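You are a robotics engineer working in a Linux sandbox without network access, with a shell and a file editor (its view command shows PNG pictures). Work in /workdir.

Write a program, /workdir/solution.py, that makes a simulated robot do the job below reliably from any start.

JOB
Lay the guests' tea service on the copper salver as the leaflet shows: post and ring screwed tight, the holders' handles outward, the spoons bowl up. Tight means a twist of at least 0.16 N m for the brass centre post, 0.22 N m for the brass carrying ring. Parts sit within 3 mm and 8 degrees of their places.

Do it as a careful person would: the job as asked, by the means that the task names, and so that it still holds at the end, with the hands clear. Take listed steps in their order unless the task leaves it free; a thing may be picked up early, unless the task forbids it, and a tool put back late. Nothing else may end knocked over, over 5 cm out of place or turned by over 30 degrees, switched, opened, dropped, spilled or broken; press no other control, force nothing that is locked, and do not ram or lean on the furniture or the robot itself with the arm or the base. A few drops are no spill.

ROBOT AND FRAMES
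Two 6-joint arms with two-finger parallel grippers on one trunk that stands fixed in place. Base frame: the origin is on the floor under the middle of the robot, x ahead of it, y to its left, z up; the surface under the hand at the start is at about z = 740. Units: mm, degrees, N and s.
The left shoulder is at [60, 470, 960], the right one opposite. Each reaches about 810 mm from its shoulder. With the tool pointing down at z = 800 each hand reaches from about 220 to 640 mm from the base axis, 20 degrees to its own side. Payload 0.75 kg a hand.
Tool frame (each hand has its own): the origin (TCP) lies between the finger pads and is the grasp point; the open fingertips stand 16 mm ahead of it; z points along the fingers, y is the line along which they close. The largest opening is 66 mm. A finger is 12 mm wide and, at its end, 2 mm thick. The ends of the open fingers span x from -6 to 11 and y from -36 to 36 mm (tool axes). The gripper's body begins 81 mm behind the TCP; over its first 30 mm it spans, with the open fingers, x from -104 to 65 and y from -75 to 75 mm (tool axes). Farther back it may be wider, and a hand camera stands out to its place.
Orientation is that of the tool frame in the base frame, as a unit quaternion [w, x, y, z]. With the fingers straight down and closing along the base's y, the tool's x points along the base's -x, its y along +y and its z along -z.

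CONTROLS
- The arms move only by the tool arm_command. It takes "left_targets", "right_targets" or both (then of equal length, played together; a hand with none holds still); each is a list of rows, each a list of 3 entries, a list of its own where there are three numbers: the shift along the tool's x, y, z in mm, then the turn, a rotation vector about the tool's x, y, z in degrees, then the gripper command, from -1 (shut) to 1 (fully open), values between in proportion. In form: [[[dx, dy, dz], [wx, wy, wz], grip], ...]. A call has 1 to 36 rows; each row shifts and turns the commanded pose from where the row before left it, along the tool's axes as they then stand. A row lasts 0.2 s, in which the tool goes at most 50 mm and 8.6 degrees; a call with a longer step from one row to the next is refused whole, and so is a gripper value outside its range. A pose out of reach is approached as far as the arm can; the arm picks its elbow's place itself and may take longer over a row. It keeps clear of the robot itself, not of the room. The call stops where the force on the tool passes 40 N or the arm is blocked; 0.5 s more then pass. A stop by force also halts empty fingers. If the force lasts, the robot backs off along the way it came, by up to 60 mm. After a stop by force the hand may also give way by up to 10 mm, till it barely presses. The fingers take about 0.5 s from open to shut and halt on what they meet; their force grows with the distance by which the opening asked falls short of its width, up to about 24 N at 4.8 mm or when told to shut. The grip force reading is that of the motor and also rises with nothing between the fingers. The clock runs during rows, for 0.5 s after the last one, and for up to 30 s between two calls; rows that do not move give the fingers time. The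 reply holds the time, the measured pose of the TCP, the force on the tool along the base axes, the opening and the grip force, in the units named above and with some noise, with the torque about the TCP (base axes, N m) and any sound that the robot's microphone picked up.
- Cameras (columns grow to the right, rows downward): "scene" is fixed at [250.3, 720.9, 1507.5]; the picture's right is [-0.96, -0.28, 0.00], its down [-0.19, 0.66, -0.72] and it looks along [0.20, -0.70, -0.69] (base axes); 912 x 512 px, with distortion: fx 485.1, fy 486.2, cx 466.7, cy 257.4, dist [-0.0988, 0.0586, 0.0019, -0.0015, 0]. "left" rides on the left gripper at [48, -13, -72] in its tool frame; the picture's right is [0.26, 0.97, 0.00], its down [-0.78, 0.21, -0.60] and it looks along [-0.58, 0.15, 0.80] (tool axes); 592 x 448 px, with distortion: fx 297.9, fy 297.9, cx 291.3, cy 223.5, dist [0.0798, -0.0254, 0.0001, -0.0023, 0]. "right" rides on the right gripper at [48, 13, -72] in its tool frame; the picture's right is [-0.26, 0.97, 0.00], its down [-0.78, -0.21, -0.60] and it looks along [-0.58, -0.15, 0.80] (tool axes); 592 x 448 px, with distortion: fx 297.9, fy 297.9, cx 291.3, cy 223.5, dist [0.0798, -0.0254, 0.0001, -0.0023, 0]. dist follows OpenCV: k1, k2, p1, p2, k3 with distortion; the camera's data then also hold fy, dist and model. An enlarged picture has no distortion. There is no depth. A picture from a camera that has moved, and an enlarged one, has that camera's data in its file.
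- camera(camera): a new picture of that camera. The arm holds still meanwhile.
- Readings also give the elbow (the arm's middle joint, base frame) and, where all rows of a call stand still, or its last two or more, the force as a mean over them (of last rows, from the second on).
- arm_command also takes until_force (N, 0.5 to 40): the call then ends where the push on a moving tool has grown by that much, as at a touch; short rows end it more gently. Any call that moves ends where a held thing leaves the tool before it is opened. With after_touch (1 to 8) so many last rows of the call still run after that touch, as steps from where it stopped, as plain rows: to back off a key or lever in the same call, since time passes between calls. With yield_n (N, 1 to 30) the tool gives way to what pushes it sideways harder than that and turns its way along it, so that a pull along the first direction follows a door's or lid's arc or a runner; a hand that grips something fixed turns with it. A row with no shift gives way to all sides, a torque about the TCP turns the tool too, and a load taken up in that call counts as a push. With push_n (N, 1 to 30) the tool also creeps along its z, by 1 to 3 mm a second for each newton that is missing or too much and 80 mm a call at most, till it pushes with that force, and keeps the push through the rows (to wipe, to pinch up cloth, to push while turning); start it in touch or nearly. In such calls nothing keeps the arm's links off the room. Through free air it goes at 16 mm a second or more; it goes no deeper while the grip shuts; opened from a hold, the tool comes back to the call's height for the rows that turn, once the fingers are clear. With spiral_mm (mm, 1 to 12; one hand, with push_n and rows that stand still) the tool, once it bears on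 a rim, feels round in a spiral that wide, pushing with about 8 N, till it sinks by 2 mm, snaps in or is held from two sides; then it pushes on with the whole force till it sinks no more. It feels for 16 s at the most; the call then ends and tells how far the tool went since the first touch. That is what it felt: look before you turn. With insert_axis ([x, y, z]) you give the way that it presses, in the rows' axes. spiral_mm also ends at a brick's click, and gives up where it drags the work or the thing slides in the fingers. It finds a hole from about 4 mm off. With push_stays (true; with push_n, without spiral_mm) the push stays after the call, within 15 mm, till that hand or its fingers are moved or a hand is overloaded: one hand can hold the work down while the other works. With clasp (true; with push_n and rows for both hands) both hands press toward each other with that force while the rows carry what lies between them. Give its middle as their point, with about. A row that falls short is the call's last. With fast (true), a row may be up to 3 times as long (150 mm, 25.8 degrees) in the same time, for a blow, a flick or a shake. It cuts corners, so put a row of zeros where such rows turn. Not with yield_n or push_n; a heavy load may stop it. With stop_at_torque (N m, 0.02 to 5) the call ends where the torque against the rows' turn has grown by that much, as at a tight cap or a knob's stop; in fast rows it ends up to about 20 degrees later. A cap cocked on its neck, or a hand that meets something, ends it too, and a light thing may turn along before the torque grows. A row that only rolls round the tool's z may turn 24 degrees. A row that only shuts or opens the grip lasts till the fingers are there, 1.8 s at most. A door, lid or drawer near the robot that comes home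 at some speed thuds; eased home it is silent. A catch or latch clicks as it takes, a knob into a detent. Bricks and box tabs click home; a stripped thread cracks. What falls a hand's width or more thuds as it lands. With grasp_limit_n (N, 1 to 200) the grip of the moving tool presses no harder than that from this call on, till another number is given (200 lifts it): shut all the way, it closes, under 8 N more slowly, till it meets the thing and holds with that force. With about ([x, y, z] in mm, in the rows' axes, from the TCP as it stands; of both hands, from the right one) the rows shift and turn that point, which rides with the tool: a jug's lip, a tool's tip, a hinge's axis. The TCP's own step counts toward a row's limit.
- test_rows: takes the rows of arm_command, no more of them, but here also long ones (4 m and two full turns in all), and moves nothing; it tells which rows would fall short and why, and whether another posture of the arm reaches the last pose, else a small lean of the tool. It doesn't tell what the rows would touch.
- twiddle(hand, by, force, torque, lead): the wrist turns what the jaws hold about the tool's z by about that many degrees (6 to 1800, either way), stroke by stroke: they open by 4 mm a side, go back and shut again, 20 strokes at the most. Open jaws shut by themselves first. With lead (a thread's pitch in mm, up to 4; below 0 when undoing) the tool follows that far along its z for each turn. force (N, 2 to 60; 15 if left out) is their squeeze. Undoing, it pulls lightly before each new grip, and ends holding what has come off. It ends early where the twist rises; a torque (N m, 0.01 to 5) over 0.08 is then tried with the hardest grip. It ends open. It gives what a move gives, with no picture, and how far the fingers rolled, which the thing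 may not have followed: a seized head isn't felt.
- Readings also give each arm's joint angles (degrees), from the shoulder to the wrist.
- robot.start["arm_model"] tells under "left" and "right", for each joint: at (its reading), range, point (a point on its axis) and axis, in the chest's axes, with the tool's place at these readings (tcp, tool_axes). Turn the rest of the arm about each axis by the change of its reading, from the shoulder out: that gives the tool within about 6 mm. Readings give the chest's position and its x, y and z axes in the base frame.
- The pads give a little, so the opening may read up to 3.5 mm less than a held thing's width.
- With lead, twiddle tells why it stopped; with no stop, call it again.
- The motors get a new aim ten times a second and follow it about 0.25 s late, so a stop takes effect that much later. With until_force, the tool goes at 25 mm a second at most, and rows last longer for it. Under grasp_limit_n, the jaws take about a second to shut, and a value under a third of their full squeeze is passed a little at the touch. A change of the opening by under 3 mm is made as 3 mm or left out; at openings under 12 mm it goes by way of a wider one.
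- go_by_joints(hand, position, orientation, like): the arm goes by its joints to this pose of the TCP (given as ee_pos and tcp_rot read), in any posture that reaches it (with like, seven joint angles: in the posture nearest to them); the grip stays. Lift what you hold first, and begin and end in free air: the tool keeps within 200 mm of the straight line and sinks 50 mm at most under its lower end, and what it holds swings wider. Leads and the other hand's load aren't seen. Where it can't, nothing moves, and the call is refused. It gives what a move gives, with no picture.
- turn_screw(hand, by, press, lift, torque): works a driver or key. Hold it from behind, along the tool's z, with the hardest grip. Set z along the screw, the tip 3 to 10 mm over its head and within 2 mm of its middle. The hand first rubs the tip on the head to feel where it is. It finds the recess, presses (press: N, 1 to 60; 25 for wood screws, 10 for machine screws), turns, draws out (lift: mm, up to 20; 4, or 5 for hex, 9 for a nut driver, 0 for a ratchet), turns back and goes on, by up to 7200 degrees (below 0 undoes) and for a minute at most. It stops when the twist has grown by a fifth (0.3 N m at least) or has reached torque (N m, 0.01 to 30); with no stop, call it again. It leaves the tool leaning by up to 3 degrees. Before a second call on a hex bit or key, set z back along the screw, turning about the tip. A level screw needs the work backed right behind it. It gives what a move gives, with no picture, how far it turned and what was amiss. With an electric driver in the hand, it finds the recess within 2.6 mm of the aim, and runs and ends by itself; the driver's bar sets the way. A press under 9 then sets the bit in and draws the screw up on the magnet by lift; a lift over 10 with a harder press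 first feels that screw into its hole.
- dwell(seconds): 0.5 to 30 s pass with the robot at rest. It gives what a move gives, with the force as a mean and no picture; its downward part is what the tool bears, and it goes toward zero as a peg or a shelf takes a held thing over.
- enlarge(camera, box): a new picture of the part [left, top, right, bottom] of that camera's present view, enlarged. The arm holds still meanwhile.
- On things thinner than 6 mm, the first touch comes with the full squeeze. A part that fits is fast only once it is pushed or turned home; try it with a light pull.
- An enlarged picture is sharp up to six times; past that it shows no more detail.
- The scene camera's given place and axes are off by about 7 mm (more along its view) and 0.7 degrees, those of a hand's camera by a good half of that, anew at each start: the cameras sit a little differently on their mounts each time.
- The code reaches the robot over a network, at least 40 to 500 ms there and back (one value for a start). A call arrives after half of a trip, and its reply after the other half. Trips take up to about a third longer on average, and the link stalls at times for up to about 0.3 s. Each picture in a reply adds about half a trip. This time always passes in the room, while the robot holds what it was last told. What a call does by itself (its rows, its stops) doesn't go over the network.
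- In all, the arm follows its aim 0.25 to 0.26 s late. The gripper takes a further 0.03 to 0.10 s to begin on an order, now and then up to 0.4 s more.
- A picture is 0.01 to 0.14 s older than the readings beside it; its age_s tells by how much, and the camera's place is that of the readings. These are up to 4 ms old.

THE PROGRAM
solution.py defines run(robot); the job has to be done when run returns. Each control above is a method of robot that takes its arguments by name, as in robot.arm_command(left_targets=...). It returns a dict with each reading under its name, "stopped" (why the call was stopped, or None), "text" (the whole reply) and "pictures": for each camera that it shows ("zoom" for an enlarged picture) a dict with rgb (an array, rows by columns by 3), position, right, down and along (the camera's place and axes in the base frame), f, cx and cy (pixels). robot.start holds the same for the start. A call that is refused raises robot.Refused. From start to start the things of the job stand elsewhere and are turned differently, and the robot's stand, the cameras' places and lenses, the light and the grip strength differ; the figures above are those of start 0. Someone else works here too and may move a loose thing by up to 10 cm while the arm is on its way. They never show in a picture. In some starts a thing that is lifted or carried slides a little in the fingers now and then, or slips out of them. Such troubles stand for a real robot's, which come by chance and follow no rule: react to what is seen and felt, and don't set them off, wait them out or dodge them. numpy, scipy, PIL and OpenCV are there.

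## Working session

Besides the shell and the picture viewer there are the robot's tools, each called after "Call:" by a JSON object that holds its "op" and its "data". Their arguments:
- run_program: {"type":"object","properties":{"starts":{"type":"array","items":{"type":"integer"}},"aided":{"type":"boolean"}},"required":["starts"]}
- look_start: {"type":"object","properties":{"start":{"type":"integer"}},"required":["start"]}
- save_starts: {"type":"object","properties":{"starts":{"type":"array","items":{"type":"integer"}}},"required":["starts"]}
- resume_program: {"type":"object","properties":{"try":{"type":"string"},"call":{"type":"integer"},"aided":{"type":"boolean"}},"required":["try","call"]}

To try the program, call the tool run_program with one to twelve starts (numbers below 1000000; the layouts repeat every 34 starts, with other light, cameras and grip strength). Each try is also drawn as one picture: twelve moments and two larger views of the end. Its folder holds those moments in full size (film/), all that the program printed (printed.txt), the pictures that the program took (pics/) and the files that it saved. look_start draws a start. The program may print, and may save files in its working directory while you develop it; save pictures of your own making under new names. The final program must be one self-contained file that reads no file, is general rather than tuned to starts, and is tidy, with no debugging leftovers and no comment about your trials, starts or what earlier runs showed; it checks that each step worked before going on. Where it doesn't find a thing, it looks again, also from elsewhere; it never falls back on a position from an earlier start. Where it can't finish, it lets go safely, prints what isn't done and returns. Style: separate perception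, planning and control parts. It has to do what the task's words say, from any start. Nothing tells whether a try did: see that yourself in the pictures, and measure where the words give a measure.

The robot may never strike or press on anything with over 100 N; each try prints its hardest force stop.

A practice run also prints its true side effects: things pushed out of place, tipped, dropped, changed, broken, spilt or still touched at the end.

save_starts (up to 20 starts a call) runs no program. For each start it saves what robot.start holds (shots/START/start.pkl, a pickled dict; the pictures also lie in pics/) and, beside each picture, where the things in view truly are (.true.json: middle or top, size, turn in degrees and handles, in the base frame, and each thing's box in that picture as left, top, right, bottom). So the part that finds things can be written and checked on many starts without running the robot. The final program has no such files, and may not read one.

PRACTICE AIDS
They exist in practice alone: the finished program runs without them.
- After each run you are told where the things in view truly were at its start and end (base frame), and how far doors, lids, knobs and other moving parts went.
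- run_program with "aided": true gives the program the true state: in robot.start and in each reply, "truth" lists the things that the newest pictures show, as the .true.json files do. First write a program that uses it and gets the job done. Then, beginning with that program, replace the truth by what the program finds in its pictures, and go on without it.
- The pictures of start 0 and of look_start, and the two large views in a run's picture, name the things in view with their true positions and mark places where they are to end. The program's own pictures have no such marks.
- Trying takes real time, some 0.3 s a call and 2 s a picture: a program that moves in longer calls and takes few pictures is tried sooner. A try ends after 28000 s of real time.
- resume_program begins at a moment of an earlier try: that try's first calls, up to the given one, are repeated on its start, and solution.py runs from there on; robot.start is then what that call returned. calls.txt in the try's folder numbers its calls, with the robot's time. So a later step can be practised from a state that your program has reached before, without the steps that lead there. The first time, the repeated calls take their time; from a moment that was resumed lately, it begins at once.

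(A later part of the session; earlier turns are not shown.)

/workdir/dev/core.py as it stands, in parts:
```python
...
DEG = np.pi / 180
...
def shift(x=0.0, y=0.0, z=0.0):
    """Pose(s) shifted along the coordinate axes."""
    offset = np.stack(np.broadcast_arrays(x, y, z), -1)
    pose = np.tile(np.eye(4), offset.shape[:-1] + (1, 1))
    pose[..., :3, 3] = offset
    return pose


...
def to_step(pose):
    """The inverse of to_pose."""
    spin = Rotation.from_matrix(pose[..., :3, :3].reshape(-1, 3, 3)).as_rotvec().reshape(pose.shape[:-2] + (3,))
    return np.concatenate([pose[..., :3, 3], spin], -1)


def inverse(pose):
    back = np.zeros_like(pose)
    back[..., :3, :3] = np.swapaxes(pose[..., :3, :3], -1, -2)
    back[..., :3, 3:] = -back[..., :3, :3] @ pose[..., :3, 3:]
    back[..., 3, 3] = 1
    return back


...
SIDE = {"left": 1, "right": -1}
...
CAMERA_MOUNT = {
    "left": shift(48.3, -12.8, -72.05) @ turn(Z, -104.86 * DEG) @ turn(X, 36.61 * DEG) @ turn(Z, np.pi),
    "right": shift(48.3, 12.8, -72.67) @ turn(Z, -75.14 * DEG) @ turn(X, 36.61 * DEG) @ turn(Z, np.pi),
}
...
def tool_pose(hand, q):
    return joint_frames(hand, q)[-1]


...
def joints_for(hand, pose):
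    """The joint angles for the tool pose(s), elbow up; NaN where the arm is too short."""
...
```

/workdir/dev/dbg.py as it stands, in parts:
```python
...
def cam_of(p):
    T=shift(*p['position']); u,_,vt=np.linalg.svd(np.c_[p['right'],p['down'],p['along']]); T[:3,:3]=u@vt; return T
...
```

```bash
cd /workdir; cat build.py dev/dbg.py dev/rig.py dev/t1.py dev/t2.py dev/t3.py lay.py; cat solution.py | head -80
```

```text
import sys,glob
parts=sorted(glob.glob('/workdir/src/[a-z]_*.py'))
code=''.join(open(p).read() for p in parts)
open('/workdir/dev/core.py','w').write(code)
if len(sys.argv)>1:
    if sys.argv[1]=='final': open('/workdir/solution.py','w').write(code)
    else: open('/workdir/solution.py','w').write(code+'\n\n'+open('/workdir/dev/harness.py').read()+'\n\n'+(open(sys.argv[1]).read() if sys.argv[1]!='dev' else ''))
import sys,pickle,json,time
sys.path.insert(0,'/workdir'); from montage import montage
from core import *
np.set_printoptions(suppress=True,linewidth=200,precision=2)
def cam_of(p):
    T=shift(*p['position']); u,_,vt=np.linalg.svd(np.c_[p['right'],p['down'],p['along']]); T[:3,:3]=u@vt; return T
def overlay(view,rgb,items,k=2,others=()):
    im=cv2.resize(np.ascontiguousarray(rgb[...,::-1]),None,fx=k,fy=k,interpolation=cv2.INTER_CUBIC); b=inverse(view.camera)
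    for shape,pose,col in items:
        s=view.visible_edges(shape,b@pose,[(a,b@c) for a,c,_ in items if c is not pose],4/k*1.5)
        for p in view.project(carry(b@pose,s[:,:3])): cv2.circle(im,tuple((((p+.5)*k-.5)*16).astype(int).tolist()),11,col,-1,cv2.LINE_AA,4)
    return im
def world_items(w): return [(SALVER,w.calibration.salver(),(255,0,255)),(MAT,w.calibration.mat(),(255,0,255))]+[(t.kind.shape,t.pose,(0,255,0)) for t in w.things]
import numpy as np, pickle, cv2
from kin import *
class Rig:
    def __init__(s,robot):
        s.robot=robot; s.r=robot.start; s.cmd={h:read_pose(s.r,h) for h in SIDE}; s.grip={h:1. for h in SIDE}; s.log=[]; s.n=0
    def send(s,h,Ts,grip=None,**kw):
        if grip is not None: s.grip[h]=grip
        rows=[]
        for T in Ts:
            D=inv(s.cmd[h])@T; s.cmd[h]=T
            rows.append([D[:3,3].tolist(),np.degrees(Rot.from_matrix(D[:3,:3]).as_rotvec()).tolist(),s.grip[h]])
        for i in range(0,len(rows),36):
            s.r=s.robot.arm_command(**{h+'_targets':rows[i:i+36]},**kw)
            if s.r['stopped']: print('STOP',s.r['stopped'])
        return s.r
    def line(s,h,T,step=45,turn=8,**kw):
        A=s.cmd[h]; w=Rot.from_matrix(A[:3,:3].T@T[:3,:3]).as_rotvec()
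        n=int(max(1,np.ceil(np.linalg.norm(T[:3,3]-A[:3,3])/step),np.ceil(np.degrees(np.linalg.norm(w))/turn)))
        return s.send(h,[pose(A[:3,:3]@rot(w*t),A[:3,3]*(1-t)+T[:3,3]*t) for t in np.arange(1,n+1)/n],**kw)
    def jmove(s,h,T,**kw):
        a=ik(h,s.cmd[h]); b=ik(h,T)
        if b is None: print('unreachable',T[:3,3]); return None
        for n in range(1,200):
            Ts=[fk(h,a+(b-a)*t) for t in np.arange(0,n+1)/n]
            Ds=[inv(A)@B for A,B in zip(Ts,Ts[1:])]
            if max(np.linalg.norm(D[:3,3]) for D in Ds)<45 and max(Rot.from_matrix(D[:3,:3]).magnitude() for D in Ds)<np.radians(8): break
        return s.send(h,Ts[1:],**kw)
    def snap(s,cam,box=None,tag=''):
        if box is None: p=s.robot.camera(camera=cam)['pictures'][cam]
        else: p=s.robot.enlarge(camera=cam,box=[int(b) for b in box])['pictures']['zoom']
        s.n+=1
        s.log.append(dict(cam=cam,pic=p,r={k:v for k,v in s.r.items() if k not in('pictures','text')},cmd=dict(s.cmd),tag=tag,box=box))
        return p
    def save(s): pickle.dump(s.log,open('log.pkl','wb'))
    def show(s,h,t=''):
        r=s.r; e=inv(s.cmd[h])@read_pose(r,h); qc=ik(h,s.cmd[h])
        print(t,round(r['time_s'],1),r[h+'_ee_pos'],'err',np.round(read_pose(r,h)[:3,3]-s.cmd[h][:3,3],1),'dq',None if qc is None else np.round(np.degrees(joints(r,h)-qc),2),'F',r[h+'_wrist_force'],r[h+'_torque'],'gap',r[h+'_finger_gap'],r[h+'_grasp_force'],r['stopped'] or '')
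    def anchor(s,h,T=None):
        T=s.cmd[h] if T is None else T
        s.r=s.robot.go_by_joints(hand=h,position=T[:3,3].tolist(),orientation=np.roll(Rot.from_matrix(T[:3,:3]).as_quat(),1).tolist(),like=s.r[h+'_joint angles']); s.cmd[h]=T
from dbg import *
s=int(sys.argv[1]); L=pickle.load(open(f'../runs/005_start{s}/log.pkl','rb')); w=World(); V=[]
for i in [12,15,27,30,45,48,51,57,72]:
    e=L[i]; h=e['cam']; v=View(h,e['pic'],joints_for(h,cam_of(e['pic'])@inverse(CAMERA_MOUNT[h])),e['r'][h+'_finger_gap']); t=time.time()
    m=w.calibration.fit_mount(v) if i in(12,48) else None
    ok=w.calibration.locate(v,[]); print(i,h,m,ok,w.calibration.state[32:],w.calibration.mount(h)[:3,3],round(time.time()-t,2)); v.rgb=e['pic']['rgb']
    if ok: V.append(v)
t=time.time(); spots=busy_spots(w,V,(-215,-480),(330,620)); spots=spots[norm(spots[:,:2]-w.calibration.salver()[:2,3])>135]; print(len(spots),time.time()-t)
import core; r0=core.refine
def ref(*a,**k):
    p,m=r0(*a,**k); print('    cand',a[2].name,p[:3,3].round(),round(tilt_of(p)/DEG),round(support(m),2),m[:,0].sum().round(),len(m)); return p,m
core.refine=ref
for st in w.calibration.mat()@STANDS:
    p,m=fit_spoon(w,V,st); print('spoon',carry(p,[0,0,52.]),tilt_of(p)/DEG,yaw_of(p)/DEG,support(m)); w.things.append(Thing(SPOON,p))
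for kind,lean in ((HOLDER,0),(DISH,0),(LID,0),(GLASS,0),(POST,0),(RING,0),(RING,99),(GLASS,86)):
    t=time.time(); detect(w,V,kind,lean,spots); print(kind.name,lean,round(time.time()-t,1))
for t in w.things: print(t.kind.name,t.pose[:3,3],round(tilt_of(t.pose)/DEG),round(yaw_of(t.pose)/DEG))
montage([overlay(v,v.rgb,world_items(w),1.3) for v in V],'../v/m.png',3)
from dbg import *
import core
s=int(sys.argv[1]); L=pickle.load(open(f'../runs/005_start{s}/log.pkl','rb')); w=World(); V=[]
f0=core.fit
def f(*a):
    r=f0(*a); print('     fit',round(support(r[2]),2),r[2].round().tolist(),'chi',round((r[0]-a[3])@a[4]@(r[0]-a[3]),1)); return r
core.fit=f
for i in [12,15,27,30,45,48,51,57,72]:
    e=L[i]; h=e['cam']; v=View(h,e['pic'],joints_for(h,cam_of(e['pic'])@inverse(CAMERA_MOUNT[h])),e['r'][h+'_finger_gap']); t=time.time()
    m=w.calibration.fit_mount(v) if i in(12,48) else None
    ok=w.calibration.locate(v,[]); print(i,h,m,ok,w.calibration.state[32:],w.calibration.mount(h)[:3,3],round(time.time()-t,2),e['box'],v.focal,v.centre,v.size,(v.joints/DEG).round()); v.rgb=e['pic']['rgb']
# offline planning feasibility from truth layouts
from dbg import *
import os; os.chdir('/workdir'); from lay import truth
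def world_of(i,ringlie=None):
    T=truth(i); w=World(); c=[t for t in T if 'salver' in t['name']][0]['centre']; w.calibration.state[32:34]=c[:2]; M=w.calibration.mat(); rng=np.random.default_rng(i)
    for t in T:
        n=t['name'].split()[-1]; k={'holder':HOLDER,'glass':GLASS,'lid':LID,'dish':DISH}.get(n)
        if k is None: continue
        yaw=t['yaw']*DEG; R=turn(Z,yaw)
        if t['tilt']>60: R=turn(Z,yaw+np.pi/2*(1 if i%2 else -1))@turn(X,t['tilt']*DEG)
        elif t['tilt']>3:
            d=carry(inverse(M),np.array(t['centre'],float)); out=np.array([-1.,0,0]) if d[0]<-135 else np.array([0,np.sign(d[1]),0])
            R=turned_about(np.zeros(3),np.cross(UP,out)*t['tilt']*DEG)@R
        P=shift(*(np.array(t['centre'])-carry(R,k.shape.centre)))@R
        w.things.append(Thing(k,P))
    w.things+=[Thing(LID,M@shift(139,-318)) for _ in range(4-len(w.of_kind(LID)))]
    w.things+=[Thing(SPOON,s@turn(Z,np.pi/2)) for s in M@STANDS]+[Thing(POST,M@shift(73,-205))]
    if i%2: R=stood(RING,turn(Z,[rng.uniform(0,6.3)])@turn(X,99*DEG),carry(M,[[-4,-190.,0]]),np.array([MAT_Z]))[0,0]
    else: R=M@shift(-4,-205)@turn(Z,rng.uniform(0,3))
    w.things.append(Thing(RING,R)); return w
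if __name__=='__main__':
  for k in KINDS: t=time.time(); print(k.name,len(grasps_of(k).width),round(time.time()-t,1),end='; ')
  print()
  for i in map(int,sys.argv[1:]):
    w=world_of(i); o=f'{i} {w.calibration.state[32:34]}: '; t0=time.time()
    for k in KINDS:
        o+=' |'+k.name[:3]
        for n in [p.name for p in places_for(w,k)]:
            for att in range(4):
                pl=[p for p in places_for(w,k) if p.name==n][0]
                P=plan_transfer(w,[t for t in w.of_kind(k) if t.place is None],pl,{})
                if P is None: o+=f' {n}:NONE'; break
                gi,tool=plan_grip(w,P,0); g=grasps_of(k)[gi]; cl=Clutter(w,P.thing)
                r=plan_release(cl,P.hand,g,[P.via or pl]); P.thing.pose=r[1]
                a=joints_for(P.hand,within_reach(P.hand,shift(z=50)@tool)[0]); b=joints_for(P.hand,within_reach(P.hand,shift(z=r[0].depth+HOVER)@r[1]@g.pose)[0])
                rt=plan_route(cl,P.hand,a,b,g.width,carry(inverse(g.pose),k.skin))
                o+=f" {n}{P.hand[0].upper()}{'~' if P.via else ''}{P.cost:.1f}(w{g.width:.0f},{180-tilt_of(g.pose)/DEG:.0f}°)"+('' if rt else 'NOROUTE')
                if P.via is None: P.thing.place=n; break
    print(o,round(time.time()-t0),'s',flush=True)
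import pickle,json,numpy as np
def truth(i):
    seen={}
    for c in ['scene','left','right']:
        for t in json.load(open(f'shots/{i}/pics/000_{c}.true.json'))['things']:
            seen[(t['name'],tuple(t['centre']))]=t
    return [seen[k] for k in sorted(seen)]
if __name__=='__main__':
  for i in range(40):
    T=truth(i); s=pickle.load(open(f'shots/{i}/start.pkl','rb'))
    sv=[t for t in T if 'salver' in t['name']][0]
    c=np.array(sv['centre'])
    o=f"{i}: salver {sv['centre'][:2]} {sv['yaw']} cam {s['pictures']['scene']['position'].round()} L{np.round(s['left_ee_pos'])} R{np.round(s['right_ee_pos'])} n={len(T)}\n    "
    for t in T:
        d=(np.array(t['centre'])-c).astype(int)
        n=t['name'].split()[-1]
        if n=='salver': continue
        if n=='spoon' and d[0]==142 and t['tilt']<6: continue
        if n=='glass' and d[1]==315 and t['yaw']==-90: continue
        if n=='holder' and d[1]==207 and t['yaw']==90: continue
        if n=='lid' and d[1]==-318 and t['yaw']==-90: continue
        o+=f"{n}({t['centre'][0]:.0f},{t['centre'][1]:.0f},{t['centre'][2]:.0f} y{t['yaw']:.0f}"+(f" T{t['tilt']}" if t['tilt'] else '')+") "
    print(o)
import sys; sys.path.insert(0,'/workdir/dev')
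from rig import *
from edges import View
CAL,MOUNT,SC=pickle.load(open('/workdir/dev/cal2.pkl','rb'))
def run(robot):
    sys.stdout=open('out.txt','w'); np.set_printoptions(suppress=True,linewidth=200,precision=2)
    g=Rig(robot)
    def true(h): return fk(h,ik(h,read_pose(g.r,h))+CAL[h][0])
    def goto(h,T):
        q=ik(h,T)
        if q is None or abs(q[4])>2.15 or abs(q[5])>3: print('skip',q); return False
        g.jmove(h,fk(h,q-CAL[h][0]-np.radians([0,1.2,.4,0,.2,0]))); return True
    def zoom(cam,C,f,c,P,w,tag):
        Y=(inv(C)@[*P,1])[:3]; u=f*Y[:2]/Y[2]+c; k=w*f/Y[2]; W,H=(912,512) if cam=='scene' else (592,448)
        g.snap(cam,[max(0,u[0]-k),max(0,u[1]-k),min(W,u[0]+k),min(H,u[1]+k)],tag); g.log[-1].update(C=C,true={h:true(h) for h in SIDE},P=P)
    sc=robot.start['pictures']['scene']; sf,scc=sc['f'],np.array([sc['cx'],sc['cy']])
    g.anchor('left',tool('left',[330,300,1050])); g.anchor('right',tool('right',[250,-680,1050]))
    P=np.array([380,150,930.]); d=P+[0,0,80]-SC[:3,3]; d/=np.linalg.norm(d); z=np.array([0,0,-1.])+d*d[2]; z/=np.linalg.norm(z)
    for a in (0,90,180,270):
        T=pose(np.c_[d,np.cross(z,d),z]@rz(np.radians(a)),P)
        if goto('left',T):
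            for grip in (1,-1):
                g.send('left',[g.cmd['left']]*2,grip=grip); zoom('scene',SC,sf,scc,P-z*95,135,f'grip{a}'); zoom('scene',SC,sf,scc,P-z*35,65,f'tip{a}')
                g.snap('left',[0,0,592,448],'fingers')
    g.send('left',[g.cmd['left']]*2,grip=1)
    def side(h,P,az,el,dist,w,tag):
        P=np.array(P,float); al=rz(np.radians(az))@[np.cos(np.radians(el)),0,-np.sin(np.radians(el))]
        T=tool(h,P,90-el-25,0,az-10*SIDE[h]*-1); T[:3,3]=P-al*dist-T[:3,:3]@MOUNT[h][:3,3]
        up=T.copy(); up[2,3]=max(T[2,3],980)
        if not goto(h,up): return
        if goto(h,T):
            C=true(h)@CAL[h][1]; zoom(h,C,297.9,np.array([291.3,223.5]),P,w,tag); g.snap(h,[0,0,592,448],'full'); g.log[-1].update(C=C)
        goto(h,up)
    side('left',[266,315,774],-50,35,260,50,'holder')
    side('left',[524,315,774],-20,25,300,50,'holder')
    side('left',[524,435,795],10,20,300,60,'glass')
    side('left',[226,560,765],60,65,220,70,'lying')
    goto('left',tool('left',[330,560,1050]))
    side('right',[524,-198,770],60,12,260,40,'lid')
    side('right',[356,-266,761],70,12,230,40,'lid')
    side('right',[454,-85,810],75,15,330,75,'post')
    side('right',[378,-85,778],20,25,200,40,'ring')
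    side('right',[378,-85,778],70,20,300,40,'ring')
    side('right',[527,-141,804],80,15,300,65,'spoon')
    side('right',[527,-141,804],20,15,280,65,'spoon')
    side('right',[253,-77,769],95,20,300,50,'dish')
    g.save(); sys.stdout.flush()
```

View /workdir/start0/pics/000_scene.png

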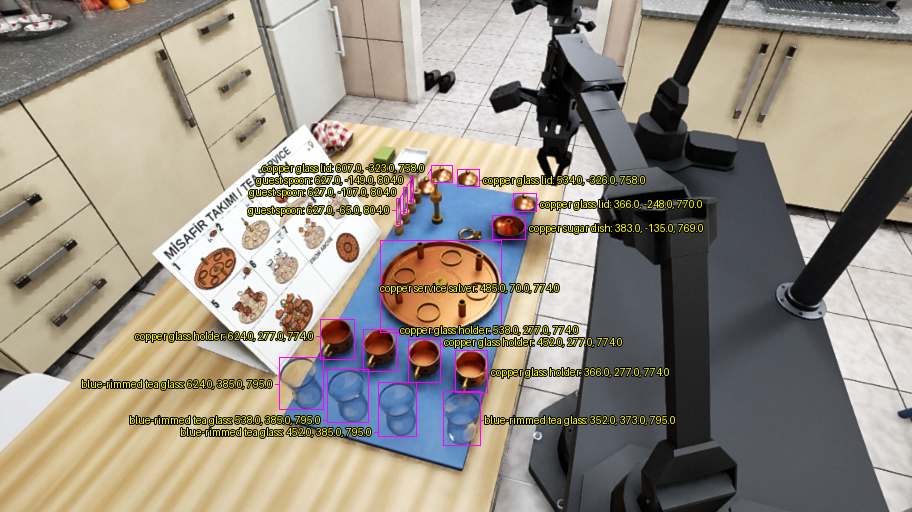

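```bash
cd /workdir; cat dev/o1.txt; ls v | head -50; ls runs; ls runs/008_start2; cat runs/008_start2/printed.txt | head; cat shots/2/pics/000_scene.true.json | head -60
```

```text
post 35 0.0; dish 23 0.0; ring 304 0.1; holder 1802 1.6; glass 47 0.0; lid 67 0.0; spoon 210 0.1; 
15 [535. 170.]:  |pos 0R~4.4(w28,35°) 0L0.0(w28,0°) |dis 0L0.3(w18,15°) |rin 0L~7.6(w40,60°) 0L0.1(w40,0°) |hol 0L6.1(w3,35°) 3L1.2(w56,35°) 1L0.5(w56,15°) 2L0.4(w56,10°) |gla 0L2.2(w57,20°) 3L0.5(w57,10°) 1L0.3(w57,10°) 2L1.2(w42,60°) |lid 0L0.6(w13,25°) 3R0.7(w13,52°) 1R~4.1(w13,5°) 1L0.0(w13,5°) 2R0.8(w13,52°) |spo 0L8.7(w5,52°) 1R~10.9(w5,52°) 1L1.4(w5,5°) 3R~8.2(w5,52°) 3L2.8(w5,20°) 2:NONE 28 s
m.png
m2.png
003_start2
004_start2
005_start16
005_start2
005_start5
006_start2
007_start2
008_start2
calls.txt
film
film.png
log.pkl
out.txt
pics
printed.txt
solution.py
{"time_s": 0.0, "things": [{"name": "copper service salver", "centre": [385.0, 120.0, 774.0], "size": [252.0, 252.0, 44.0], "yaw": -90.0, "tilt": 0, "foot_top_z": [752.0, 796.0], "box": [382, 208, 527, 303]}, {"name": "copper sugar dish", "centre": [253.0, -77.0, 769.0], "size": [76.0, 76.0, 34.0], "yaw": -4.0, "tilt": 0, "foot_top_z": [752.0, 786.0], "box": [452, 326, 505, 368]}, {"name": "copper glass holder", "centre": [266.0, 327.0, 774.0], "size": [80.0, 56.0, 43.0], "yaw": 90.0, "tilt": 0, "foot_top_z": [752.0, 795.0], "box": [317, 212, 351, 246]}, {"name": "blue-rimmed tea glass", "centre": [226.0, 560.0, 765.0], "size": [57.0, 57.0, 86.0], "yaw": -168.0, "tilt": 86, "foot_top_z": [724.0, 806.0], "box": [232, 173, 273, 207]}, {"name": "copper glass lid", "centre": [246.0, -224.0, 770.0], "size": [58.0, 58.0, 37.0], "yaw": -69.0, "tilt": 0, "foot_top_z": [752.0, 789.0], "box": [529, 393, 574, 429]}, {"name": "guest spoon",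 "centre": [527.0, -15.0, 804.0], "size": [19.0, 5.0, 105.0], "yaw": -90.0, "tilt": 4, "foot_top_z": [752.0, 857.0], "box": [564, 210, 573, 246]}, {"name": "copper glass holder", "centre": [352.0, 327.0, 774.0], "size": [80.0, 56.0, 43.0], "yaw": 90.0, "tilt": 0, "foot_top_z": [752.0, 795.0], "box": [356, 195, 388, 228]}, {"name": "blue-rimmed tea glass", "centre": [352.0, 435.0, 795.0], "size": [57.0, 57.0, 86.0], "yaw": -90.0, "tilt": 0, "foot_top_z": [752.0, 838.0], "box": [318, 155, 350, 204]}, {"name": "copper glass lid", "centre": [356.0, -266.0, 761.0], "size": [58.0, 58.0, 37.0], "yaw": 2.0, "tilt": 7, "foot_top_z": [739.0, 783.0], "box": [604, 372, 646, 407]}, {"name": "guest spoon", "centre": [527.0, -57.0, 804.0], "size": [19.0, 5.0, 105.0], "yaw": -90.0, "tilt": 4, "foot_top_z": [752.0, 857.0], "box": [583, 220, 593, 257]}, {"name": "copper glass holder", "centre": [438.0, 327.0, 774.0], "size": [80.0, 56.0, 43.0], "yaw": 90.0, "tilt": 0, "foot_top_z": [752.0, 795.0], "box": [391, 180, 422, 212]}, {"name": "blue-rimmed tea glass", "centre": [438.0, 435.0, 795.0], "size": [57.0, 57.0, 86.0], "yaw": -90.0, "tilt": 0, "foot_top_z": [752.0, 838.0], "box": [355, 142, 384, 189]}, {"name": "copper glass lid", "centre": [347.0, -193.0, 770.0], "size": [58.0, 58.0, 37.0], "yaw": -88.0, "tilt": 0, "foot_top_z": [752.0, 789.0], "box": [561, 344, 602, 376]}, {"name": "guest spoon", "centre": [527.0, -99.0, 804.0], "size": [19.0, 5.0, 105.0], "yaw": -90.0, "tilt": 4, "foot_top_z": [752.0, 857.0], "box": [604, 231, 614, 267]}, {"name": "copper glass holder", "centre": [524.0, 327.0, 774.0], "size": [80.0, 56.0, 43.0], "yaw": 90.0, "tilt": 0, "foot_top_z": [752.0, 795.0], "box": [425, 166, 455, 196]}, {"name": "blue-rimmed tea glass", "centre": [524.0, 435.0, 795.0], "size":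 [57.0, 57.0, 86.0], "yaw": -90.0, "tilt": 0, "foot_top_z": [752.0, 838.0], "box": [388, 129, 416, 176]}]}
```

```bash
cd /workdir/dev; cat > t6.py <<'E'
from dbg import *
E=[]
for i in range(40):
    s=pickle.load(open(f'../shots/{i}/start.pkl','rb'))
    for h,sd in SIDE.items():
        q=np.radians(np.array(s[h+'_joint angles'])[[0,1,3,4,5,6]])*[-sd,1,1,-sd,1,-sd]
        T=tool_pose(h,q); R=Rotation.from_quat(np.roll(s[h+'_tcp_rot'],-1))
        E.append(np.r_[T[:3,3]-s[h+'_ee_pos'],(R.inv()*Rotation.from_matrix(T[:3,:3])).as_rotvec()/DEG,s['chest position']])
E=np.array(E); print(E.mean(0),E.std(0),np.abs(E-E.mean(0)).max(0),sep='\n'); print([k for k in s if k!='pictures']); print(s['arm_model']['left'])
L=pickle.load(open('../runs/005_start2/log.pkl','rb'))
for i in [12,15,27,30,45,48,51,57,72]:
    e=L[i]; h=e['cam']; C=cam_of(e['pic']); print(i,h,C[:3,3],C[:3,2],joints_for(h,C@inverse(CAMERA_MOUNT[h]))/DEG,(C@inverse(CAMERA_MOUNT[h]))[:3,3])
E
python3 t6.py; cat o1.txt; cat ../montage.py
```

```text
[ -0.03   0.07  -0.03   0.     0.07  -0.01   0.     0.   960.01]
[0.25 0.22 0.28 0.06 0.06 0.07 0.1  0.09 0.11]
[0.64 0.43 0.71 0.15 0.16 0.19 0.21 0.2  0.21]
['stopped', 'text', 'time_s', 'left_ee_pos', 'left_tcp_rot', 'left_wrist_force', 'left_torque', 'left_finger_gap', 'left_grasp_force', 'left_joint angles', 'left_elbow', 'right_ee_pos', 'right_tcp_rot', 'right_wrist_force', 'right_torque', 'right_finger_gap', 'right_grasp_force', 'right_joint angles', 'right_elbow', 'chest position', 'chest axes', 'arm_model']
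{'at': [56.58, 39.98, 0.0, 38.26, 0.08, 102.78, 56.24], 'range': [[-175.0, 175.0], [-104.0, 70.0], [0.0, 0.0], [2.0, 178.0], [-175.0, 175.0], [-105.0, 126.0], [-175.0, 175.0]], 'point': [[60.0, 470.0, -48.0], [60.0, 470.0, 0.0], [60.0, 470.0, 0.0], [191.3, 271.0, 191.6], [299.2, 107.6, 232.4], [353.1, 25.9, 252.8], [351.9, 27.4, 148.1]], 'axis': [[0.0, 0.0, -1.0], [0.8346, 0.5508, 0.0], [0.0, 0.0, 0.0], [0.8346, 0.5508, 0.0], [-0.5393, 0.8171, -0.2039], [0.8348, 0.5506, -0.0014], [0.0109, -0.014, 0.9998]], 'slides': [False, False, False, False, False, False, False], 'tcp': [351.0, 28.7, 53.1], 'tool_axes': [[-0.9999, 0.0052, 0.0102], [0.0054, 0.9999, 0.014], [-0.0101, 0.014, -0.9999]]}
12 left [ 453.1  292.3 1013.9] [-0.42 -0.33 -0.85] [-27.45   5.62 108.41  -6.37  51.27 154.8 ] [419.11 263.93 938.22]
15 left [ 212.3  268.4 1045.4] [ 0.56 -0.19 -0.8 ] [-47.23  -9.45 117.45  -0.38  71.88 -14.14] [259.55 252.44 973.28]
27 left [ 186.5   70.4 1035.6] [ 0.58  0.28 -0.76] [-68.01   5.21 102.8    7.34  59.63 -99.71] [235.83  93.42 966.86]
30 left [ 290.   -79.6 1048.5] [ 0.22  0.55 -0.81] [ -63.68   50.     26.8    -0.21  102.77 -117.3 ] [308.39 -33.74 976.07]
45 left [ 204.4  348.7 1061.1] [ 0.43 -0.43 -0.79] [-40.63 -21.5  125.3   -0.5   75.47  18.47] [240.56 312.85 989.72]
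48 right [ 384.1 -232.5 1043.7] [-0.    0.59 -0.81] [ 41.75  16.02  85.85  -0.53  78.42 -63.37] [ 383.93 -183.27  970.53]
51 right [ 184.   -51.6 1018.7] [ 0.59  0.1  -0.8 ] [68.25 23.09 79.79 -0.9  78.43 42.08] [233.38 -43.59 946.07]
57 right [ 240.5  -10.9 1091.4] [ 0.42 -0.05 -0.91] [ 68.99   5.69 103.18 -22.83  30.48 159.59] [ 277.93  -12.18 1011.56]
72 right [ 407.5 -166.7 1036.4] [-0.13  0.58 -0.81] [ 46.45  26.93  70.24  -0.52  82.81 -71.51] [ 396.59 -118.49  963.37]
post 35 0.0; dish 23 0.0; ring 304 0.1; holder 1802 1.6; glass 47 0.0; lid 67 0.0; spoon 210 0.1; 
15 [535. 170.]:  |pos 0R~4.4(w28,35°) 0L0.0(w28,0°) |dis 0L0.3(w18,15°) |rin 0L~7.6(w40,60°) 0L0.1(w40,0°) |hol 0L6.1(w3,35°) 3L1.2(w56,35°) 1L0.5(w56,15°) 2L0.4(w56,10°) |gla 0L2.2(w57,20°) 3L0.5(w57,10°) 1L0.3(w57,10°) 2L1.2(w42,60°) |lid 0L0.6(w13,25°) 3R0.7(w13,52°) 1R~4.1(w13,5°) 1L0.0(w13,5°) 2R0.8(w13,52°) |spo 0L8.7(w5,52°) 1R~10.9(w5,52°) 1L1.4(w5,5°) 3R~8.2(w5,52°) 3L2.8(w5,20°) 2:NONE 28 s
1 [485. 120.]:  |pos 0R~4.2(w28,15°) 0L0.0(w28,0°) |dis 0L0.4(w18,5°) |rin 0L~11.4(w40,60°) 0R~4.0(w40,0°) 0L0.0(w40,0°) |hol 0L3.1(w3,30°) 3L1.0(w56,30°) 1L0.5(w56,15°) 2L0.4(w56,10°) |gla 0L0.8(w57,10°) 3L0.5(w57,10°) 1L0.0(w57,0°) 2L0.0(w57,0°) |lid 0L2.4(w13,52°) 3R0.3(w13,25°) 1R~4.1(w13,0°) 1L0.1(w13,5°) 2R0.4(w13,30°) |spo 0L7.9(w5,52°) 1R~7.9(w5,52°) 1L1.4(w5,5°) 3R~7.8(w5,40°) 3L2.3(w5,20°) 2R1.7(w5,35°) 36 s
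19 [435. 170.]:  |pos 0R~4.2(w28,15°) 0L0.0(w28,0°) |dis 0L0.2(w18,0°) |rin 0R~16.2(w40,108°) 0R~7.3(w40,52°) 0L0.0(w40,0°) |hol 0L0.8(w56,10°) 3L0.6(w56,15°) 1L0.6(w56,10°) 2L0.4(w56,10°) |gla 0L0.0(w57,0°) 3L0.0(w57,0°) 1L0.0(w57,0°) 2L0.0(w57,0°) |lid 0L0.4(w13,30°) 3R0.3(w13,30°) 1L0.8(w13,30°) 2R0.5(w13,40°) |spo 0L3.1(w5,45°) 1L3.2(w5,45°) 3R3.5(w5,60°) 2R1.5(w5,25°) 34 s
3 [485. 220.]:  |pos 0L~6.1(w28,25°) 0L1.8(w28,0°) |dis 0L0.1(w18,0°) |rin 0L~16.3(w40,108°) 0R~7.5(w40,52°) 0L0.0(w40,0°) |hol 0L0.7(w56,10°) 3L0.6(w56,10°) 1L0.6(w56,10°) 2L0.4(w56,10°) |gla 0L0.0(w57,0°) 3L0.0(w57,0°) 1L0.0(w57,0°) 2L1.2(w57,35°) |lid 0L0.3(w13,25°) 3R0.7(w13,52°) 1L2.7(w13,52°) 2R2.1(w13,60°) |spo 0L6.1(w5,52°) 1L4.3(w5,52°) 3R~6.3(w5,45°) 3L1.4(w5,5°) 2L2.4(w5,35°) 32 s
0 [485.  70.]:  |pos 0R~5.1(w28,5°) 0L1.0(w28,0°) |dis 0L0.5(w18,30°) |rin 0R~11.4(w40,45°) 0L3.3(w40,0°) |hol 0L6.0(w3,35°) 3L~4.7(w56,30°) 3R0.3(w56,20°) 1L0.7(w56,15°) 2L0.4(w56,10°) |gla 0L1.9(w42,60°) 3L1.9(w42,52°) 1L0.0(w57,0°) 2L0.0(w57,0°) |lid 0R1.0(w13,52°) 3R0.2(w13,15°) 1R2.8(w13,60°) 2R0.2(w13,20°) |spo 0R~8.3(w5,45°) 0L1.6(w5,5°) 1R~7.0(w5,40°) 1L1.5(w5,5°) 3R2.5(w5,52°) 2R1.6(w5,25°) 41 s
import sys,cv2,numpy as np
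def montage(files,out,cols=2,scale=1.0):
    ims=[cv2.imread(f) if isinstance(f,str) else f for f in files]
    h=max(i.shape[0] for i in ims); w=max(i.shape[1] for i in ims)
    rows=(len(ims)+cols-1)//cols
    M=np.zeros((rows*h,cols*w,3),np.uint8)
    for k,i in enumerate(ims):
        M[(k//cols)*h:(k//cols)*h+i.shape[0],(k%cols)*w:(k%cols)*w+i.shape[1]]=i
    if scale!=1: M=cv2.resize(M,None,fx=scale,fy=scale,interpolation=cv2.INTER_AREA if scale<1 else cv2.INTER_CUBIC)
    cv2.imwrite(out,M)
if __name__=='__main__':
    montage(sys.argv[4:],sys.argv[1],int(sys.argv[2]),float(sys.argv[3]))
```

```bash
cd /workdir/dev; cat > t6.py <<'E'
from dbg import *
for h,sd in SIDE.items():
  E=[]
  for i in range(40):
    s=pickle.load(open(f'../shots/{i}/start.pkl','rb'))
    T=shift(*s[h+'_ee_pos']); T[:3,:3]=Rotation.from_quat(np.roll(s[h+'_tcp_rot'],-1)).as_matrix()
    p=s['pictures'][h]
    E.append(np.r_[to_step(inverse(T@CAMERA_MOUNT[h])@cam_of(p))/[1,1,1,DEG,DEG,DEG],p['f'],p['cx'],p['cy']])
  E=np.array(E); print(E.mean(0),E.std(0),sep='\n')
np.set_printoptions(precision=6)
L=pickle.load(open('../runs/005_start2/log.pkl','rb'))
print({k:v for k,v in L[12]['pic'].items() if k!='rgb'}); print(L[12]['r'])
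np.set_printoptions(precision=2)
for e in L[12:30]:
    h=e['cam']; s=e['r']; T=shift(*s[h+'_ee_pos']); T[:3,:3]=Rotation.from_quat(np.roll(s[h+'_tcp_rot'],-1)).as_matrix()
    print(to_step(inverse(T@CAMERA_MOUNT[h])@cam_of(e['pic']))/[1,1,1,DEG,DEG,DEG])
E
python3 t6.py; cat ../runs/008_start2/calls.txt | head -8
```

```text
[  0.01  -0.     0.01  -0.01   0.     0.02 297.9  291.3  223.5 ]
[0.3  0.27 0.23 0.06 0.07 0.07 0.   0.   0.  ]
[  0.04   0.01   0.    -0.     0.    -0.02 297.9  291.3  223.5 ]
[0.27 0.24 0.19 0.06 0.07 0.06 0.   0.   0.  ]
{'position': array([ 453.1,  292.3, 1013.9]), 'right': array([ 0.2522, -0.9379,  0.2385]), 'down': array([-0.8736, -0.1146,  0.473 ]), 'along': array([-0.4163, -0.3277, -0.8482]), 'f': 310.0, 'cx': 289.8, 'cy': 224.6, 'age_s': 0.034}
{'stopped': None, 'time_s': 12.8, 'left_ee_pos': [418.9, 263.8, 938.3], 'left_tcp_rot': [0.098, 0.991, 0.009, 0.094], 'left_wrist_force': [1.0, -0.5, 2.3], 'left_torque': [0.11, 0.1, -0.04], 'left_finger_gap': 65.9, 'left_grasp_force': 0.0, 'left_joint angles': [27.5, 5.6, 0.0, 108.4, 6.2, 51.3, -154.7], 'left_elbow': [138.2, 429.0, 1253.1], 'right_ee_pos': [330.2, -559.3, 1047.7], 'right_tcp_rot': [-0.004, 0.159, 0.987, 0.007], 'right_wrist_force': [3.6, -1.3, 1.1], 'right_torque': [-0.02, 0.07, -0.03], 'right_finger_gap': 65.9, 'right_grasp_force': 0.0, 'right_joint angles': [-18.8, -13.6, 0.0, 107.1, 0.7, 87.2, -0.5], 'right_elbow': [47.9, -466.1, 1266.1], "left joints allow a turn about the tool's z of": [20.0, -330.0], 'chest position': [0.1, 0.2, 960.1], 'chest axes': [[1.0, 0.0, 0.0], [0.0, 1.0, 0.0], [0.0, 0.0, 1.0]], 'truth': [{'name': 'copper service salver', 'centre': [385.0, 120.0, 774.0], 'size': [252.0, 252.0, 44.0], 'yaw': -90.0, 'tilt': 0, 'foot_top_z': [752.0, 796.0]}, {'name': 'copper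 sugar dish', 'centre': [253.0, -77.0, 769.0], 'size': [76.0, 76.0, 34.0], 'yaw': -4.0, 'tilt': 0, 'foot_top_z': [752.0, 786.0]}, {'name': 'copper glass holder', 'centre': [266.0, 327.0, 774.0], 'size': [80.0, 56.0, 43.0], 'yaw': 90.0, 'tilt': 0, 'foot_top_z': [752.0, 795.0]}, {'name': 'blue-rimmed tea glass', 'centre': [226.0, 560.0, 765.0], 'size': [57.0, 57.0, 86.0], 'yaw': -168.0, 'tilt': 86, 'foot_top_z': [724.0, 806.0]}, {'name': 'copper glass lid', 'centre': [246.0, -224.0, 770.0], 'size': [58.0, 58.0, 37.0], 'yaw': -69.0, 'tilt': 0, 'foot_top_z': [752.0, 789.0]}, {'name': 'guest spoon', 'centre': [527.0, -15.0, 804.0], 'size': [19.0, 5.0, 105.0], 'yaw': -90.0, 'tilt': 4, 'foot_top_z': [752.0, 857.0]}, {'name': 'copper glass holder', 'centre': [352.0, 327.0, 774.0], 'size': [80.0, 56.0, 43.0], 'yaw': 90.0, 'tilt': 0, 'foot_top_z': [752.0, 795.0]}, {'name': 'blue-rimmed tea glass', 'centre': [352.0, 435.0, 795.0], 'size': [57.0, 57.0, 86.0], 'yaw': -90.0, 'tilt': 0, 'foot_top_z': [752.0, 838.0]}, {'name': 'copper glass lid', 'centre': [356.0, -266.0, 761.0], 'size': [58.0, 58.0, 37.0], 'yaw': 2.0, 'tilt': 7, 'foot_top_z': [739.0, 783.0]}, {'name': 'guest spoon', 'centre': [527.0, -57.0, 804.0], 'size': [19.0, 5.0, 105.0], 'yaw': -90.0, 'tilt': 4, 'foot_top_z': [752.0, 857.0]}, {'name': 'copper glass holder', 'centre': [438.0, 327.0, 774.0], 'size': [80.0, 56.0, 43.0], 'yaw': 90.0, 'tilt': 0, 'foot_top_z': [752.0, 795.0]}, {'name': 'blue-rimmed tea glass', 'centre': [438.0, 435.0, 795.0], 'size': [57.0, 57.0, 86.0], 'yaw': -90.0, 'tilt': 0, 'foot_top_z': [752.0, 838.0]}, {'name': 'copper glass lid', 'centre': [347.0, -193.0, 770.0], 'size': [58.0, 58.0, 37.0], 'yaw': -88.0, 'tilt': 0, 'foot_top_z': [752.0, 789.0]}, {'name': 'guest spoon', 'centre': [527.0, -99.0, 804.0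], 'size': [19.0, 5.0, 105.0], 'yaw': -90.0, 'tilt': 4, 'foot_top_z': [752.0, 857.0]}, {'name': 'copper glass holder', 'centre': [524.0, 327.0, 774.0], 'size': [80.0, 56.0, 43.0], 'yaw': 90.0, 'tilt': 0, 'foot_top_z': [752.0, 795.0]}, {'name': 'blue-rimmed tea glass', 'centre': [524.0, 435.0, 795.0], 'size': [57.0, 57.0, 86.0], 'yaw': -90.0, 'tilt': 0, 'foot_top_z': [752.0, 838.0]}]}
[-0.28 -0.39 -0.06 -0.1   0.13  0.  ]
[ 0.32  0.28 -0.49 -0.01  0.06 -0.05]
[-0.15  0.51  0.09 -0.09 -0.11 -0.1 ]
[ 0.69 -0.07 -0.14 -0.14 -0.01 -0.03]
[-0.33  0.23  0.21  0.05 -0.05 -0.12]
[-0.38  0.07 -0.42  0.02 -0.08 -0.11]
[ 0.11 -0.32 -0.44 -0.16 -0.01  0.16]
[-0.43  0.14 -0.    0.11  0.01 -0.1 ]
[-0.1   0.18  0.06  0.03 -0.06 -0.03]
[ 0.08 -0.32  0.01 -0.12  0.1   0.  ]
[ 0.4  -0.27 -0.2  -0.04  0.1  -0.11]
[-0.31  0.01 -0.05  0.12 -0.06 -0.26]
[ 0.64 -0.44 -0.17 -0.12 -0.09  0.13]
[ 0.06  0.02  0.14 -0.06 -0.05 -0.06]
[ 0.24 -0.08 -0.23 -0.02  0.06  0.01]
[-0.41  0.08 -0.12 -0.05  0.05 -0.21]
[-0.66  0.1   0.12  0.01 -0.   -0.08]
[ 0.13 -0.25 -0.23 -0.02  0.07  0.02]
1 1.9 s go_by_joints
2 3.9 s go_by_joints
3 7.0 s arm_command
4 8.0 s arm_command
5 8.1 s enlarge
6 8.2 s enlarge
7 8.3 s enlarge
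8 9.7 s arm_command
```

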